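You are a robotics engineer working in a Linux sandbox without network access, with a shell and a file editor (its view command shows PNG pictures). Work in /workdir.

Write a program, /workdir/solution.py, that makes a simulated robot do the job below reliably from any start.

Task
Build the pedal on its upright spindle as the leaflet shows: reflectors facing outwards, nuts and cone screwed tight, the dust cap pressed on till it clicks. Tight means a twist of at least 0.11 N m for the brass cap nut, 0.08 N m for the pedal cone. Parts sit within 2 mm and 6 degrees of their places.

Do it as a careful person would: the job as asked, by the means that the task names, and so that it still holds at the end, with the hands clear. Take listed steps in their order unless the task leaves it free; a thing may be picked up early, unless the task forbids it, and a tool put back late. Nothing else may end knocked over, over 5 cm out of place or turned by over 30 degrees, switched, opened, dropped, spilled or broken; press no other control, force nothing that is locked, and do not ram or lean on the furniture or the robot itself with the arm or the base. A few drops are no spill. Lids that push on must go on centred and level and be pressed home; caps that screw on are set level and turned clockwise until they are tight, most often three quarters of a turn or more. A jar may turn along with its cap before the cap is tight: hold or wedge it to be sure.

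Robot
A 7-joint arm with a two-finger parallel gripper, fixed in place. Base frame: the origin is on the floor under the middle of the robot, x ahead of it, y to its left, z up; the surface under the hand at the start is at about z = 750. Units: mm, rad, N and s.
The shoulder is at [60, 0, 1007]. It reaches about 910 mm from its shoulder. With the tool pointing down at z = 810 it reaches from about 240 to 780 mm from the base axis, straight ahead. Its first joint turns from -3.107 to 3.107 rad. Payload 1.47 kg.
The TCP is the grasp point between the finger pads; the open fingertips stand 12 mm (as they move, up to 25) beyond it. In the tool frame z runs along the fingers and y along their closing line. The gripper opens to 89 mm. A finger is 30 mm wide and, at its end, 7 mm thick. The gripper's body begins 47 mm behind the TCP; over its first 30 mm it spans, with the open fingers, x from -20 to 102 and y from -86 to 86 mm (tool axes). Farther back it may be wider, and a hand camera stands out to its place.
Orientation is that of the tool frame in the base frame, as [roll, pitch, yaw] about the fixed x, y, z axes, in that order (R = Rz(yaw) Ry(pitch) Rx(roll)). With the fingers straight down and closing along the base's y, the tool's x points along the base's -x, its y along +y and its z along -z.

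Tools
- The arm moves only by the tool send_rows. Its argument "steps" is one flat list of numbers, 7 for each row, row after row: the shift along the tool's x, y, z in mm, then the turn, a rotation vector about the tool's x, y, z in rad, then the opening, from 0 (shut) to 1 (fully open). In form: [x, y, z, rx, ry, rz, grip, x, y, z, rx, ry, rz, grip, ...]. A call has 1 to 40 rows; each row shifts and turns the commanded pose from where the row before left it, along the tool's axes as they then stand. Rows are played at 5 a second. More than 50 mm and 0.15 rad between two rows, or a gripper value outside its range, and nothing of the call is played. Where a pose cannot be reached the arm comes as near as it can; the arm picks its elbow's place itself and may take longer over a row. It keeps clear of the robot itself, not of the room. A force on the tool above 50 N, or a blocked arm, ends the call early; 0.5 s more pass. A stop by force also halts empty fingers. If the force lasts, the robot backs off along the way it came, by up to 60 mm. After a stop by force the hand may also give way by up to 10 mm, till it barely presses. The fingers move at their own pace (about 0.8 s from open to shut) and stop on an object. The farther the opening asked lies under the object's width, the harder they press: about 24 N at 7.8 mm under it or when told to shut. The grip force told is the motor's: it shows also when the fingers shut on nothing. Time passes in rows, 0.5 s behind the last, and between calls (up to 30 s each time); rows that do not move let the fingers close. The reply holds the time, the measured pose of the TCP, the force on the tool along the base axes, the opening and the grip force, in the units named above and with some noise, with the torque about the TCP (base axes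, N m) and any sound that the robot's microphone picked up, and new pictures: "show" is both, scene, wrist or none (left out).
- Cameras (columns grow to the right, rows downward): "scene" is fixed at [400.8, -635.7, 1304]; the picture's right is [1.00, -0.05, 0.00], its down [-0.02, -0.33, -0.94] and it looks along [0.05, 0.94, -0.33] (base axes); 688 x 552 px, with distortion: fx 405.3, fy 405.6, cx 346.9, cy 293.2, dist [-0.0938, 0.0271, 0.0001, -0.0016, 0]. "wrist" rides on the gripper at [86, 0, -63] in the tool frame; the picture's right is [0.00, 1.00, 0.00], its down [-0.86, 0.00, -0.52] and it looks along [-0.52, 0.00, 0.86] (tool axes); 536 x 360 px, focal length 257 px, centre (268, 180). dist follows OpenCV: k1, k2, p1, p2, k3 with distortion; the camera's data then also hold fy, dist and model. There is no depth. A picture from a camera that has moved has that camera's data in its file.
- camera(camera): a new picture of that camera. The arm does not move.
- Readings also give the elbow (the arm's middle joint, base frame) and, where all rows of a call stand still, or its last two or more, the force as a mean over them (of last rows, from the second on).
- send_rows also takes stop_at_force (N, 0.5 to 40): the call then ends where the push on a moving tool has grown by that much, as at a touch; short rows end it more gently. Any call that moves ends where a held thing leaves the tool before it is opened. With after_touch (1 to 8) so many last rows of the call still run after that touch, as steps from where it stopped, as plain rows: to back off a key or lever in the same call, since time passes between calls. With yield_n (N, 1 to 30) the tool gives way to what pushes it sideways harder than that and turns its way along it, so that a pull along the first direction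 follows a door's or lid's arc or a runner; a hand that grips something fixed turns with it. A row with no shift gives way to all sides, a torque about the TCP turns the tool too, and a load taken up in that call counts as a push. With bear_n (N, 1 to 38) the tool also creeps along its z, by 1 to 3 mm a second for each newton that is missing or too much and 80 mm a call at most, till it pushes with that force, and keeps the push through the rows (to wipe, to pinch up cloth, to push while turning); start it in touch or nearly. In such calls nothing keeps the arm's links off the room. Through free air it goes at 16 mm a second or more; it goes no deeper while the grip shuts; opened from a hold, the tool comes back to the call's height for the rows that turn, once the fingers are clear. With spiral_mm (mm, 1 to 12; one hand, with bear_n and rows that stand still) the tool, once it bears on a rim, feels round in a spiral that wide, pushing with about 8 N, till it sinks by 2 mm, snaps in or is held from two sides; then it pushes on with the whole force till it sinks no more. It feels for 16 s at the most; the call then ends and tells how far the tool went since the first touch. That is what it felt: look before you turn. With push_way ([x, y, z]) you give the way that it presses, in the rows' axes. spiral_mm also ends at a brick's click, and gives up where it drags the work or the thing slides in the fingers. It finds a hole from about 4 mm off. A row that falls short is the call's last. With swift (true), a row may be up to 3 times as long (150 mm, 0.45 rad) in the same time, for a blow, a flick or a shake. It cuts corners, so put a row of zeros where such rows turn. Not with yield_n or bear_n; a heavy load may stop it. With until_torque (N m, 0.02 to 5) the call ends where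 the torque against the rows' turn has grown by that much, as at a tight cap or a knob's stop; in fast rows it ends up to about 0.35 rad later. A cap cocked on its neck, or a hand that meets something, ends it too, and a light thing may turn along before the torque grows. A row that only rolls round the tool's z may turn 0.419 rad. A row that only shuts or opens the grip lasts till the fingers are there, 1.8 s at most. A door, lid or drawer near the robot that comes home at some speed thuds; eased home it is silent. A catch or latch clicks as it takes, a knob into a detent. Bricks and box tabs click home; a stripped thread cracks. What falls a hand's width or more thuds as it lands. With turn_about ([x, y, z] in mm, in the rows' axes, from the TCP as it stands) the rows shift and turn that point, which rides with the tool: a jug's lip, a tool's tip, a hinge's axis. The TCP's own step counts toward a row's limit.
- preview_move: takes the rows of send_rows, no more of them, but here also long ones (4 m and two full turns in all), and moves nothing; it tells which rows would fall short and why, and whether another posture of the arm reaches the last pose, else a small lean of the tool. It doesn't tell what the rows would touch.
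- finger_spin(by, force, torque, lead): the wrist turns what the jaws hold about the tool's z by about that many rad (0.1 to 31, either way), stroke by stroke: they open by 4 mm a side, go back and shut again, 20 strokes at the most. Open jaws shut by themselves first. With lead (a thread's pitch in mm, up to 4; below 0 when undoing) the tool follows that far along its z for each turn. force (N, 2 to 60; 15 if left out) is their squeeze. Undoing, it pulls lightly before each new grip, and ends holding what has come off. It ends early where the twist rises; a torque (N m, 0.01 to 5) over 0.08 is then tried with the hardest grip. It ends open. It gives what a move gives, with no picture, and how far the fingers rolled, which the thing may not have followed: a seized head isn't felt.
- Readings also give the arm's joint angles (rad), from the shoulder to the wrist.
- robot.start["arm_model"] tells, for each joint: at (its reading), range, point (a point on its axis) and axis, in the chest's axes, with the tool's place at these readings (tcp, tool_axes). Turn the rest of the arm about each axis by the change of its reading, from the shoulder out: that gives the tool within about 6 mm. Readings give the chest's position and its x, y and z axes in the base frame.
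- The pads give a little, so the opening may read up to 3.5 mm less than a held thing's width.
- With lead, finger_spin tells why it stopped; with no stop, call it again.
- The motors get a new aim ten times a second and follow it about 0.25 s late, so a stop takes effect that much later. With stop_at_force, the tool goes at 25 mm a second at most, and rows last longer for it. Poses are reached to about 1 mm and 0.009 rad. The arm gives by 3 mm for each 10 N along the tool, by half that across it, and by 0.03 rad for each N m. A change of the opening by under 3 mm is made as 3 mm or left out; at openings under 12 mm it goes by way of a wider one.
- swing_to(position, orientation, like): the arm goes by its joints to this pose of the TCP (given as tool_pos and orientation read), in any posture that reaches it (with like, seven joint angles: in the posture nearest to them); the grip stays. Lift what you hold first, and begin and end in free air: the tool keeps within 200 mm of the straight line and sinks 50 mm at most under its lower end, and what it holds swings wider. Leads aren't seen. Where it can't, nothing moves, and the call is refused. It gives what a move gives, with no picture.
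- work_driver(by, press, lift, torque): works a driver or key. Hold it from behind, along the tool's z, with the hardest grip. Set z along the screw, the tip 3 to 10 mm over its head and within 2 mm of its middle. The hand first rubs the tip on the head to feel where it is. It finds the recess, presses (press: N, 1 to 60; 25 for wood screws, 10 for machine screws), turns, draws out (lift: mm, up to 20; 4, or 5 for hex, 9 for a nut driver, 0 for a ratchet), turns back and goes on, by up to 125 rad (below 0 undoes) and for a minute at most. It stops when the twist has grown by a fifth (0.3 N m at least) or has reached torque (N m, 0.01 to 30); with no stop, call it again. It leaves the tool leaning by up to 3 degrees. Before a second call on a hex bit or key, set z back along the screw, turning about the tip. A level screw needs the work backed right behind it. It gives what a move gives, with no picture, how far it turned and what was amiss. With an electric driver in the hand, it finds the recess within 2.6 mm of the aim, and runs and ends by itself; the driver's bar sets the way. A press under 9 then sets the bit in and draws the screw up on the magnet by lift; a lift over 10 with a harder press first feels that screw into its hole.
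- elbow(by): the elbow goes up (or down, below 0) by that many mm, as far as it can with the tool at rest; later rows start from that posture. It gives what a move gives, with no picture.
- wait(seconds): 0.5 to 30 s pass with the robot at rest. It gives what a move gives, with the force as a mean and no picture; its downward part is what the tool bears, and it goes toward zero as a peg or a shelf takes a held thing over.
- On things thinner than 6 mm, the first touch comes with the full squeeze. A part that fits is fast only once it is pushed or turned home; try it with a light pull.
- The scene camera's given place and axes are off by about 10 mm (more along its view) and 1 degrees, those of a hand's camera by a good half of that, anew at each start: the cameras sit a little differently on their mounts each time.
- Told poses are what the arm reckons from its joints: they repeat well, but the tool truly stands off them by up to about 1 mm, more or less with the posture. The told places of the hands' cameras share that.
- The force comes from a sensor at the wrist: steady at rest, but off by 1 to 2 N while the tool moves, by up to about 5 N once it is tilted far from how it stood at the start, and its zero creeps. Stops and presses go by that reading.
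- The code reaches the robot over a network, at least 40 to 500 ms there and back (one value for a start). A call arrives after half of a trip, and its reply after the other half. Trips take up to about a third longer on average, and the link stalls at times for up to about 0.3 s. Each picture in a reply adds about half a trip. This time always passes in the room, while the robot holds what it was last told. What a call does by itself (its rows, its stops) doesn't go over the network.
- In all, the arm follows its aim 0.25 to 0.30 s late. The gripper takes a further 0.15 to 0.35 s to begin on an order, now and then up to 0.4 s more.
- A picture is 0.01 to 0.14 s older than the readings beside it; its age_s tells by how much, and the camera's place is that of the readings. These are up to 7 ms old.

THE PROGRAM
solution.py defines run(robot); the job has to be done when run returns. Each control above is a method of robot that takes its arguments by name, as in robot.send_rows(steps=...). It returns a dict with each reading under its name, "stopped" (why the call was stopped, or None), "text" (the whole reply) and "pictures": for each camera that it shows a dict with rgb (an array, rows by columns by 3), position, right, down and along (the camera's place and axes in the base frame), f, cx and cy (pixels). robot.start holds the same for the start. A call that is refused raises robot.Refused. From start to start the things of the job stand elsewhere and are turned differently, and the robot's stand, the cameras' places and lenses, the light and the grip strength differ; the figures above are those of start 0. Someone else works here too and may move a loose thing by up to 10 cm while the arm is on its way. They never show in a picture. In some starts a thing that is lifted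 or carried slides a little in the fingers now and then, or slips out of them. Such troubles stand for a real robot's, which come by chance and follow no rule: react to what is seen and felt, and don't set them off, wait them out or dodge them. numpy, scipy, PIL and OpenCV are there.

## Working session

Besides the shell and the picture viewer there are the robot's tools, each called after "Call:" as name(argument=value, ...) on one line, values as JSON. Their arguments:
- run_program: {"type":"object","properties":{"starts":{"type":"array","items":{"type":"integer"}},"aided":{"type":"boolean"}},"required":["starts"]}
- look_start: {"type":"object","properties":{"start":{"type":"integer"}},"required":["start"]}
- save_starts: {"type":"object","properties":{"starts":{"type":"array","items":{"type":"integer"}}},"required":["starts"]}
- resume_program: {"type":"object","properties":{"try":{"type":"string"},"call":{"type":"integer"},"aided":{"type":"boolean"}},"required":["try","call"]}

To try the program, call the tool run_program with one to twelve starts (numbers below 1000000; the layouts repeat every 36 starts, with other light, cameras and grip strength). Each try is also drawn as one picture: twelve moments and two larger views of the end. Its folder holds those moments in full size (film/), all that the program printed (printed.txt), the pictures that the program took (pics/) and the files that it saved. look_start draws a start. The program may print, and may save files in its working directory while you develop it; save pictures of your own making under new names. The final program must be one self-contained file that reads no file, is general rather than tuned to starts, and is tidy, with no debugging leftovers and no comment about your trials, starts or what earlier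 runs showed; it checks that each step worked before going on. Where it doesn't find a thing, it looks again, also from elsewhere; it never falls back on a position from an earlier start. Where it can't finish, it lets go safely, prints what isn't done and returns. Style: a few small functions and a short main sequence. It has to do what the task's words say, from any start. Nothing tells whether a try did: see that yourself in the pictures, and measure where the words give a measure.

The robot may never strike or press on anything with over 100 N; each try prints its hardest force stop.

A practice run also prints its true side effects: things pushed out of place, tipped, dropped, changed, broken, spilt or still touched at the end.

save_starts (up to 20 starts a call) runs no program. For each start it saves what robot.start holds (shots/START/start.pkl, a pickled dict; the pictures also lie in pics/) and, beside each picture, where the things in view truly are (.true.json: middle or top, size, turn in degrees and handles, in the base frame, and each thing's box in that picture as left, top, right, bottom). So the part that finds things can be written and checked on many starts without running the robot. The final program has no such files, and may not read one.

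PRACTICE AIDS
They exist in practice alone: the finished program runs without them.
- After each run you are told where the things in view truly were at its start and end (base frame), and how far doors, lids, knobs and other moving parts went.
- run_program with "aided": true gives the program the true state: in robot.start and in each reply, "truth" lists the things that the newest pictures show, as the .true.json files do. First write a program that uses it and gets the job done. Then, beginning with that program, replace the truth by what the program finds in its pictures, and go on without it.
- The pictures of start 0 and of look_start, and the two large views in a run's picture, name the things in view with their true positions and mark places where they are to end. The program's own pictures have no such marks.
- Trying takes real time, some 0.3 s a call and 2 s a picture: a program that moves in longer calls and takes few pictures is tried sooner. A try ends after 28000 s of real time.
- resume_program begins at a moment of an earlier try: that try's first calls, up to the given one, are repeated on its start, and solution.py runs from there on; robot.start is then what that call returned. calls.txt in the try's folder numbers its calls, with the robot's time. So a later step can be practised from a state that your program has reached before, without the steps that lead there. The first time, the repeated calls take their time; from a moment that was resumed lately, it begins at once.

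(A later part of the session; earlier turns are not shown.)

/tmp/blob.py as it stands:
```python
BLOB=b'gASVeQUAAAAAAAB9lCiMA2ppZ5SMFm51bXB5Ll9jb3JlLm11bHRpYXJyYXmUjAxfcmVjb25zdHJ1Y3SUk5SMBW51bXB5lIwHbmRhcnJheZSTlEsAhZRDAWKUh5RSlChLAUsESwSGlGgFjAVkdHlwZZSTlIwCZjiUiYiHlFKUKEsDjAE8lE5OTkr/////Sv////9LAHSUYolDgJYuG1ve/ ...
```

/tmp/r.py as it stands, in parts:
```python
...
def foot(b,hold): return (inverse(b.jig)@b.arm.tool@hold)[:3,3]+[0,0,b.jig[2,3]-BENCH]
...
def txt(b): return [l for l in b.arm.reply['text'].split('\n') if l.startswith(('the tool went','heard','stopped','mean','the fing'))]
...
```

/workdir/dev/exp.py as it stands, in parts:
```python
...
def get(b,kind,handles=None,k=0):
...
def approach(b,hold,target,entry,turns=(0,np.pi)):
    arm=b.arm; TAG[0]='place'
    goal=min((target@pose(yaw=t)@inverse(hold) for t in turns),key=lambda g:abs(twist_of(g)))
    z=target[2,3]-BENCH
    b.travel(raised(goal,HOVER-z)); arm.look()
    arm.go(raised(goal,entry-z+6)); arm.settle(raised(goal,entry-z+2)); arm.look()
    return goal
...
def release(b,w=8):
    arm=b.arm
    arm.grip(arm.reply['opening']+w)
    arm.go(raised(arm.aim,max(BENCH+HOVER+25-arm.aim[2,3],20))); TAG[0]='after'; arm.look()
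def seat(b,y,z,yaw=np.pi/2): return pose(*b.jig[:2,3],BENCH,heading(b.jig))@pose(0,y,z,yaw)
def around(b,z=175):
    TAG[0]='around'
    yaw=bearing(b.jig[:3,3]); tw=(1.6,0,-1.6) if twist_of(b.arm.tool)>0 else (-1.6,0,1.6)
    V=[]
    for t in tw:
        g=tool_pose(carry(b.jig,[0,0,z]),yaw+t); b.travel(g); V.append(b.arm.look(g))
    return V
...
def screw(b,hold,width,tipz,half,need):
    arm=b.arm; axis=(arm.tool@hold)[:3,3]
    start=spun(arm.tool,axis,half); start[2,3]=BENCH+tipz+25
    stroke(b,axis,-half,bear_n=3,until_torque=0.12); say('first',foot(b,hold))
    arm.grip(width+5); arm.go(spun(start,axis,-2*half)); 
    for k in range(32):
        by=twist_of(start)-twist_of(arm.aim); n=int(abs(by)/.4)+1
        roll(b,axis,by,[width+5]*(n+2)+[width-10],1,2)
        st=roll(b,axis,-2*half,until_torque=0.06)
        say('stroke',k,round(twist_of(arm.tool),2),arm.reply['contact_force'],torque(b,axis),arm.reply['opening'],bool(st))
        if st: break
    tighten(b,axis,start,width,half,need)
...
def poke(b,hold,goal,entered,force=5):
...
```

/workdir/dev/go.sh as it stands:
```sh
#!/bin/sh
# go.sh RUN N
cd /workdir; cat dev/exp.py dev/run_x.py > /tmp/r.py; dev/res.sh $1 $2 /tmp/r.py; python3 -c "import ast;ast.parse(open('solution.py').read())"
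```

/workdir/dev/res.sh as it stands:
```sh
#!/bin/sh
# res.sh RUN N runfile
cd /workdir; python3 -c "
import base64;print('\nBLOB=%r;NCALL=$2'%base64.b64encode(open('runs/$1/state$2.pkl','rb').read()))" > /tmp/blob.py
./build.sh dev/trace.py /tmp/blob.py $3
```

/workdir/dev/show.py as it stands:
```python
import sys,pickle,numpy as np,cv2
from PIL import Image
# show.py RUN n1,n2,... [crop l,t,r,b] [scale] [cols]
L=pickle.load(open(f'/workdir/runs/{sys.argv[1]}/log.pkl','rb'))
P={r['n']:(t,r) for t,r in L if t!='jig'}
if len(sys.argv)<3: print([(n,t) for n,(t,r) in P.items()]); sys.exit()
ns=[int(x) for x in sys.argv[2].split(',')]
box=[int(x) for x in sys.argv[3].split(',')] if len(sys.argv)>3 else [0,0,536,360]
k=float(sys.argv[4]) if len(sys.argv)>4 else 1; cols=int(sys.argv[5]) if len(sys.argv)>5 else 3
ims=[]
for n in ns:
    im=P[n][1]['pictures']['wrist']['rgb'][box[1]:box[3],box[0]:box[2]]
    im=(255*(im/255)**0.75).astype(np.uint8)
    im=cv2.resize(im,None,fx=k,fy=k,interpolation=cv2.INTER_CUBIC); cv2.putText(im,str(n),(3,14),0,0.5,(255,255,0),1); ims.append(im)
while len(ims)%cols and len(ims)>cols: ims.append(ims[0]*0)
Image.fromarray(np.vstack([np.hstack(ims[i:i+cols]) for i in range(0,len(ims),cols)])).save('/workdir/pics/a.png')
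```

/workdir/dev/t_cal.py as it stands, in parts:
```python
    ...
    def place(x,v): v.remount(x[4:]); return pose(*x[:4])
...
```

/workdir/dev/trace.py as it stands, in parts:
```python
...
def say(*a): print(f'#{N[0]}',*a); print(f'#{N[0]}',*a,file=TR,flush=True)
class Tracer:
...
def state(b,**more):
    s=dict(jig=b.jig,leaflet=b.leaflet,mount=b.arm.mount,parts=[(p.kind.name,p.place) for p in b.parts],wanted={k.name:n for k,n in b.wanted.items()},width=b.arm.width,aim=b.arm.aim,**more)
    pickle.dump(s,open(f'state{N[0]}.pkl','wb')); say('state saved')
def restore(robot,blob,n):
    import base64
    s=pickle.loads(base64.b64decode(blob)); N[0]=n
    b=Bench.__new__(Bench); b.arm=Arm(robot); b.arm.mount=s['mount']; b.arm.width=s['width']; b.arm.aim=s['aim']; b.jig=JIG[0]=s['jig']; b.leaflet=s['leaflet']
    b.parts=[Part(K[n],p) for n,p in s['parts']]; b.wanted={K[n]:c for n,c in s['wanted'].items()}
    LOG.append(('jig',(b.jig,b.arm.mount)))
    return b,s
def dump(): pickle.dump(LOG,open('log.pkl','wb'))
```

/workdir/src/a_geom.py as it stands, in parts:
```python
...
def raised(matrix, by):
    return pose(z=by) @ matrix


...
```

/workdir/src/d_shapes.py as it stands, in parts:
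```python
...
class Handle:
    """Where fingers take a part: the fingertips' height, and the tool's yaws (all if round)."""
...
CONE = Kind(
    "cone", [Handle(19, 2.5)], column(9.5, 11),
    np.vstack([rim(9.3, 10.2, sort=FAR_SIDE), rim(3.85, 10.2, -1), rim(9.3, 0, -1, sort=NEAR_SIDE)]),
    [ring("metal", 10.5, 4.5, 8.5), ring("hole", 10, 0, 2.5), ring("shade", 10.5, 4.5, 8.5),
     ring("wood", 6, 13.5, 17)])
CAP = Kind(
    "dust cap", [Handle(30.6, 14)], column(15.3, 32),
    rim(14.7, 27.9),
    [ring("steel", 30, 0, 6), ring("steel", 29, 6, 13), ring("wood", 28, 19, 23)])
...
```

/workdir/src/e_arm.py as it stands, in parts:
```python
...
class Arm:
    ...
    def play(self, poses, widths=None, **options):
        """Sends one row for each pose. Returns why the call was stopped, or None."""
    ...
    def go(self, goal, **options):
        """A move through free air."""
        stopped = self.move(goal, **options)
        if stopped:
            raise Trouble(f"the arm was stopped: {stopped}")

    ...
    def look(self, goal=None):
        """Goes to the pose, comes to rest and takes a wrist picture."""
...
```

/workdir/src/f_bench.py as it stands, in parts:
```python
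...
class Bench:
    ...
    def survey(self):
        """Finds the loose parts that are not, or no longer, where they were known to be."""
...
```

```bash
cd /workdir && python3 dev/show.py 032_start6; sed -n '22,44p' runs/032_start6/trace.txt | cut -c1-150
```

```text
[(569, 'find'), (572, 'find'), (576, 'find'), (581, 'find'), (583, 'find'), (595, 'inspect'), (597, 'inspect'), (599, 'inspect'), (603, 'take cone'), (605, 'take cone'), (609, 'place'), (614, 'place'), (616, 'place'), (710, 'place'), (713, 'after'), (716, 'around'), (718, 'around'), (721, 'around')]
587 send_ 5  t1350.0 r69 [  21.8 -208.7  181. ] y-1.31 F [-0.9  1.4 -0.2] Tz 0.03 w 18.1 25.4 
588 swing 0  t1351.4 r71 [  22.  -208.4  180.7] y-1.31 F [-0.7  1.2 -0.3] Tz 0.04 w 18.1 25.5 
589 send_ 4  t1353.2 r73 [  22.1 -209.3   38.9] y-1.31 F [-0.8  1.1 -0.1] Tz 0.04 w 18.1 24.9 
590 send_ 1 {'stop_at_force': 3} t1354.8 r75 [  22.2 -207.9   30.6] y-1.31 F [-0.6  1.6  0.5] Tz 0.03 w 18.1 25.2 stopped in row 1: the force on the t
#590 set down True [  20.05 -199.57    0.02]
591 send_ 4  t1357.2 r77 [  22.2 -207.9   30.6] y-1.31 F [-0.6  1.5  0.1] Tz 0.03 w 33.2 0.0 mean force: [-0.5, 1.4, 0.08]
592 send_ 4  t1359.0 r78 [  22.3 -208.2  180.3] y-1.31 F [-0.7  1.3 -0.1] Tz 0.02 w 33.2 0.1 
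593 send_ 12  t1362.5 r81 [  20.2 -200.7  175.7] y-2.71 F [-0.7  1.2 -0.1] Tz 0.0 w 33.2 0.0 
594 swing 0  t1364.1 r82 [  20.1 -200.6  175.6] y-2.71 F [-0.8  1.2 -0.1] Tz 0.0 w 33.2 0.0 
595 send_ 2 {'show': 'wrist'} t1365.5 r83 [  20.1 -200.8  175.6] y-2.71 F [-0.6  1.2 -0.1] Tz 0.01 w 33.2 0.1 
596 send_ 15  t1369.7 r86 [  20.1 -199.9  176.1] y-0.61 F [-0.7  1.1 -0.1] Tz 0.01 w 33.2 0.0 
597 send_ 2 {'show': 'wrist'} t1371.0 r87 [  20.  -199.9  176.1] y-0.62 F [-0.6  1.2  0. ] Tz 0.01 w 33.2 0.0 
598 send_ 15  t1375.2 r90 [  20.  -200.   176.1] y1.49 F [-0.6  1.2 -0.1] Tz 0.0 w 33.2 0.2 
599 send_ 2 {'show': 'wrist'} t1376.6 r91 [  19.9 -200.2  176.1] y1.48 F [-0.5  1.2 -0.1] Tz 0.0 w 33.2 0.1 
600 send_ 14  t1381.5 r95 [  20.6 -199.5  178.2] y-0.53 F [-0.6  1.2  0. ] Tz 0.0 w 33.2 0.0 
601 send_ 2  t1382.8 r96 [  20.9 -199.4  119.3] y-0.53 F [-0.8  1.   0. ] Tz 0.01 w 33.2 0.0 
602 send_ 3 {'stop_at_force': 6} t1387.3 r98 [  20.6 -199.2   32.7] y-0.53 F [-0.7  1.  -0.1] Tz 0.01 w 33.2 0.1 
603 send_ 2 {'show': 'wrist'} t1388.6 r100 [  20.7 -199.1   28.4] y-0.53 F [-0.6  1.1  0.1] Tz 0.0 w 33.2 0.0 
604 send_ 4  t1391.2 r102 [  20.8 -199.1   28.7] y-0.53 F [-0.7  1.   0.2] Tz 0.01 w 8.9 0.1 mean force: [-0.69, 1.1, 0.11]
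605 send_ 2 {'show': 'wrist'} t1392.6 r103 [  20.8 -199.1   28.7] y-0.53 F [-0.6  1.   0. ] Tz 0.01 w 8.9 0.0 mean force: [-0.66, 1.06, 0.11]
#605 took cone hold [-0.22  0.3  27.8 ] opening 8.9 grasp view says [ 0.23 -0.16 -0.  ] 0.0
606 send_ 3  t1394.4 r104 [  20.5 -199.1  119.4] y-0.53 F [-0.6  1.   0. ] Tz 0.01 w 8.9 0.0 
607 send_ 2  t1395.7 r105 [  19.9 -198.9  178.5] y-0.53 F [-0.8  1.  -0.3] Tz 0.02 w 8.9 0.1 
```

```bash
cd /workdir && python3 dev/show.py 032_start6 597,599,603 0,0,536,360 0.9 3
```

```text
(no output)
```

View /workdir/pics/a.png

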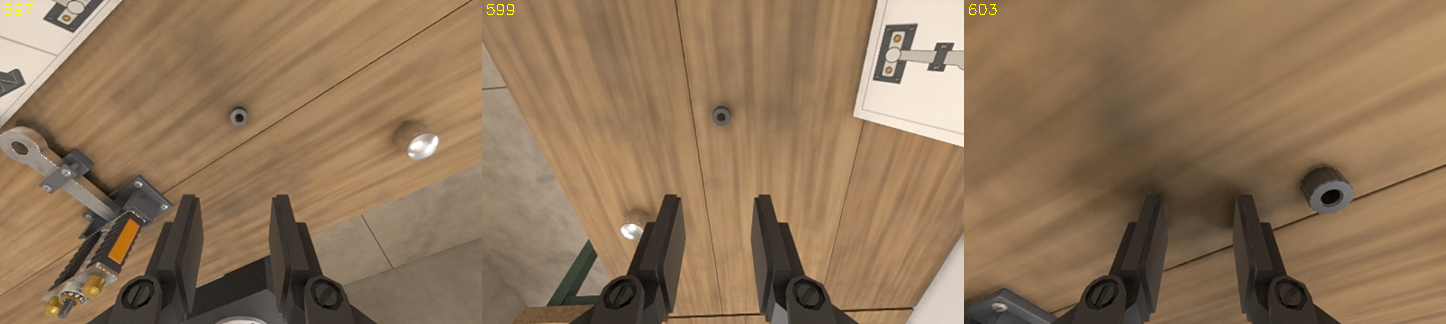

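```bash
cd /workdir && cat > dev/run_x.py <<'E'

def run(robot):
    robot=Tracer(robot); b,s=restore(robot,BLOB,603); arm=b.arm; F=s['F']; arm.aim=arm.tool.copy(); arm.width=33
    try:
        arm.go(raised(arm.aim,150)); b.survey(); say([(p.kind.name,p.place[:2,3]) for p in b.parts])
        hold=get(b,CONE,[Handle(19,3.5)]); goal=approach(b,hold,seat(b,0,122),133,turns=(np.pi/2,-np.pi/2,0,np.pi)); state(b,F=F,hold=hold,goal=goal)
        poke(b,hold,goal,131); arm.look(); state(b,F=F,hold=hold,goal=goal)
        screw(b,hold,19,126.5,1.3,0.12); arm.look(); release(b,5); around(b); state(b,F=F)
    finally: dump()
E
sed -i "s/for k in range(32):/for k in range(20):/" dev/exp.py; dev/go.sh 031_start6 567
```

```text
(no output)
```

Call:
resume_program(try="032_start6", call=603)

```text
start 6: the program ran to its end; ended at 1590 s after 85 calls; force stops 0; side effects: none; picture: runs/033_start6/film.png
truly, at the start (base frame, mm): pedal ball cage middle [359.0, -194.0, 753.0], turned 31.0 degrees; pedal frame middle [353.0, -97.0, 791.0], turned -105.0 degrees; pedal barrel middle [502.0, 226.0, 778.0], turned 173.0 degrees; rubber pedal block middle [494.0, 81.0, 783.0], turned -115.0 degrees; rubber pedal block middle [519.0, 20.0, 783.0], turned -88.0 degrees; pedal end plate middle [436.0, 13.0, 756.0], turned 156.0 degrees; pedal ball cage middle [370.0, -293.0, 753.0], turned 7.0 degrees; brass cap nut middle [462.0, -424.0, 756.0], turned -76.0 degrees; brass cap nut middle [460.0, 124.0, 756.0], turned 80.0 degrees; pedal cone middle [559.0, -113.0, 755.0], turned -148.0 degrees; pedal dust cap middle [337.0, -416.0, 766.0], turned -27.0 degrees; pedal leaflet middle [694.0, -80.0, 883.0], turned -90.0 degrees
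truly, at the end (base frame, mm): pedal ball cage middle [440.0, -80.0, 868.0], turned 61.0 degrees; pedal frame middle [440.0, -80.0, 827.0], turned -89.0 degrees; pedal barrel middle [440.0, -80.0, 827.0], turned 121.0 degrees; rubber pedal block middle [439.0, -48.0, 823.0], turned 91.0 degrees; rubber pedal block middle [440.0, -111.0, 823.0], turned -89.0 degrees; pedal end plate middle [440.0, -80.0, 862.0], turned 91.0 degrees; brass cap nut middle [441.0, -111.0, 869.0], turned 111.0 degrees; brass cap nut middle [440.0, -49.0, 866.0], turned -44.0 degrees; pedal cone middle [440.0, -80.0, 878.0], turned -101.0 degrees; pedal dust cap middle [337.0, -416.0, 766.0], turned -27.0 degrees; pedal leaflet middle [694.0, -80.0, 883.0], turned -90.0 degrees
truly, parts that move: light switch rocker turns from -7 (shut) to 7 (open) degrees: 7 at the start, 7 to 7 on the way, 7 at the end
#629 [('dust cap', array([ 337.52, -415.2 ])), ('cone', array([ 450.46, -335.54]))]
#642 took cone hold [-0.03  0.33 29.  ] opening 18.4 grasp view says [0.96 0.12 0.  ] 0.62
#650 state saved
#651 pokes [[-0.2, -0.8, 126.9]] [-0.7, 1.1, 0.9]
#652 state saved
#653 first [ -0.53  -1.08 126.6 ]
#657 stroke 0 -1.1 [-3.4, -0.6, 0.2] 0.031 18.4 False
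#659 stroke 1 -1.09 [-4.5, 0.1, 0.0] 0.019 18.9 False
#661 stroke 2 -1.09 [-4.7, 1.1, 0.1] 0.028 18.9 False
#663 stroke 3 -1.09 [-5.2, 0.7, 1.4] 0.036 18.9 False
#665 stroke 4 -1.09 [-3.9, 2.4, -0.1] 0.028 18.9 False
#667 stroke 5 -1.09 [-4.3, 3.1, 0.0] 0.031 18.4 False
#669 stroke 6 -1.09 [-5.8, 4.0, 1.1] 0.022 18.1 False
#671 stroke 7 -1.08 [-3.7, 3.4, 0.1] 0.032 18.4 False
#673 stroke 8 -1.08 [-5.1, 3.6, -0.1] 0.032 18.4 False
#675 stroke 9 1.1 [-0.3, 1.8, -0.1] -0.032 18.1 True
#678 tighten [0.108, 0.128] []
#688 state saved
```

```bash
cd /workdir && cat > dev/run_x.py <<'E'

def run(robot):
    robot=Tracer(robot); b,s=restore(robot,BLOB,NCALL); arm=b.arm; F=s['F']
    try:
        hold=get(b,CAP); goal=approach(b,hold,seat(b,0,110),133,turns=(np.pi/2,-np.pi/2)); state(b,F=F,hold=hold,goal=goal)
        poke(b,hold,goal,131); arm.look(); state(b,F=F,hold=hold,goal=goal)
        for k in range(16):
            arm.play([raised(arm.aim,-1)]); say(foot(b,hold),arm.reply['contact_force'],arm.reply['opening'],txt(b))
            if 'click' in arm.reply['text'] or arm.reply['contact_force'][2]>35: break
        arm.look(); release(b,6); around(b); state(b,F=F)
    finally: dump()
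E
dev/go.sh 033_start6 688
```

```text
(no output)
```

Call:
resume_program(try="033_start6", call=688)

```text
start 6: the program ran to its end; ended at 1688 s after 54 calls; force stops 0; side effects: none; picture: runs/034_start6/film.png
truly, at the start (base frame, mm): pedal ball cage middle [359.0, -194.0, 753.0], turned 31.0 degrees; pedal frame middle [353.0, -97.0, 791.0], turned -105.0 degrees; pedal barrel middle [502.0, 226.0, 778.0], turned 173.0 degrees; rubber pedal block middle [494.0, 81.0, 783.0], turned -115.0 degrees; rubber pedal block middle [519.0, 20.0, 783.0], turned -88.0 degrees; pedal end plate middle [436.0, 13.0, 756.0], turned 156.0 degrees; pedal ball cage middle [370.0, -293.0, 753.0], turned 7.0 degrees; brass cap nut middle [462.0, -424.0, 756.0], turned -76.0 degrees; brass cap nut middle [460.0, 124.0, 756.0], turned 80.0 degrees; pedal cone middle [559.0, -113.0, 755.0], turned -148.0 degrees; pedal dust cap middle [337.0, -416.0, 766.0], turned -27.0 degrees; pedal leaflet middle [694.0, -80.0, 883.0], turned -90.0 degrees
truly, at the end (base frame, mm): pedal frame middle [440.0, -80.0, 827.0], turned -90.0 degrees; rubber pedal block middle [440.0, -49.0, 823.0], turned 90.0 degrees; rubber pedal block middle [440.0, -112.0, 823.0], turned -91.0 degrees; pedal end plate middle [440.0, -80.0, 862.0], turned 89.0 degrees; brass cap nut middle [440.0, -111.0, 869.0], turned 110.0 degrees; brass cap nut middle [440.0, -49.0, 866.0], turned -45.0 degrees; pedal dust cap middle [440.0, -80.0, 876.0], turned 27.0 degrees; pedal leaflet middle [694.0, -80.0, 883.0], turned -90.0 degrees
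truly, parts that move: light switch rocker turns from -7 (shut) to 7 (open) degrees: 7 at the start, 7 to 7 on the way, 7 at the end
#700 took dust cap hold [ 0.08 -0.06 38.8 ] opening 30.5 grasp view says [ 1.28  0.42 -0.  ] 0.72
#713 state saved
#714 pokes [[-0.1, -0.3, 111.2]] [-1.3, 1.4, 0.7]
#715 state saved
#716 [  0.1   -0.46 111.1 ] [-1.7, 1.5, 2.1] 30.5 []
#717 [  0.1   -0.46 111.  ] [-2.4, 1.6, 4.4] 30.5 []
#718 [  0.1   -0.56 110.9 ] [-3.6, 2.0, 6.8] 30.5 []
#719 [  0.2   -0.56 110.9 ] [-4.6, 2.2, 8.8] 30.5 []
#720 [  0.2   -0.66 110.8 ] [-5.2, 2.4, 10.5] 30.5 []
#721 [  0.38  -0.66 110.7 ] [-4.4, 1.8, 11.6] 30.5 []
#722 [  0.72  -0.9  110.2 ] [-3.8, 1.7, 11.5] 30.5 []
#723 [  0.92  -0.9  109.9 ] [-4.7, 1.8, 12.7] 30.5 []
#724 [  1.28  -0.63 109.3 ] [-4.6, 1.6, 12.5] 30.5 []
#725 [  1.98  -0.66 107.8 ] [-3.9, 1.7, 12.1] 30.5 []
#726 [  2.    -0.65 107.7 ] [-2.5, 2.2, 12.4] 30.5 []
#727 [  0.78  -0.65 106.5 ] [-6.4, 1.6, 15.1] 30.0 ['heard: snap']
#728 [  0.88  -0.65 106.5 ] [-6.6, 1.8, 15.3] 30.0 []
#729 [  0.78  -0.65 106.5 ] [-7.7, 2.0, 17.9] 30.0 []
#730 [  0.98  -0.75 106.2 ] [-8.1, 2.1, 19.2] 30.0 []
#731 [  1.68  -0.79 103.4 ] [-5.1, 2.1, 16.1] 30.0 []
#742 state saved
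```

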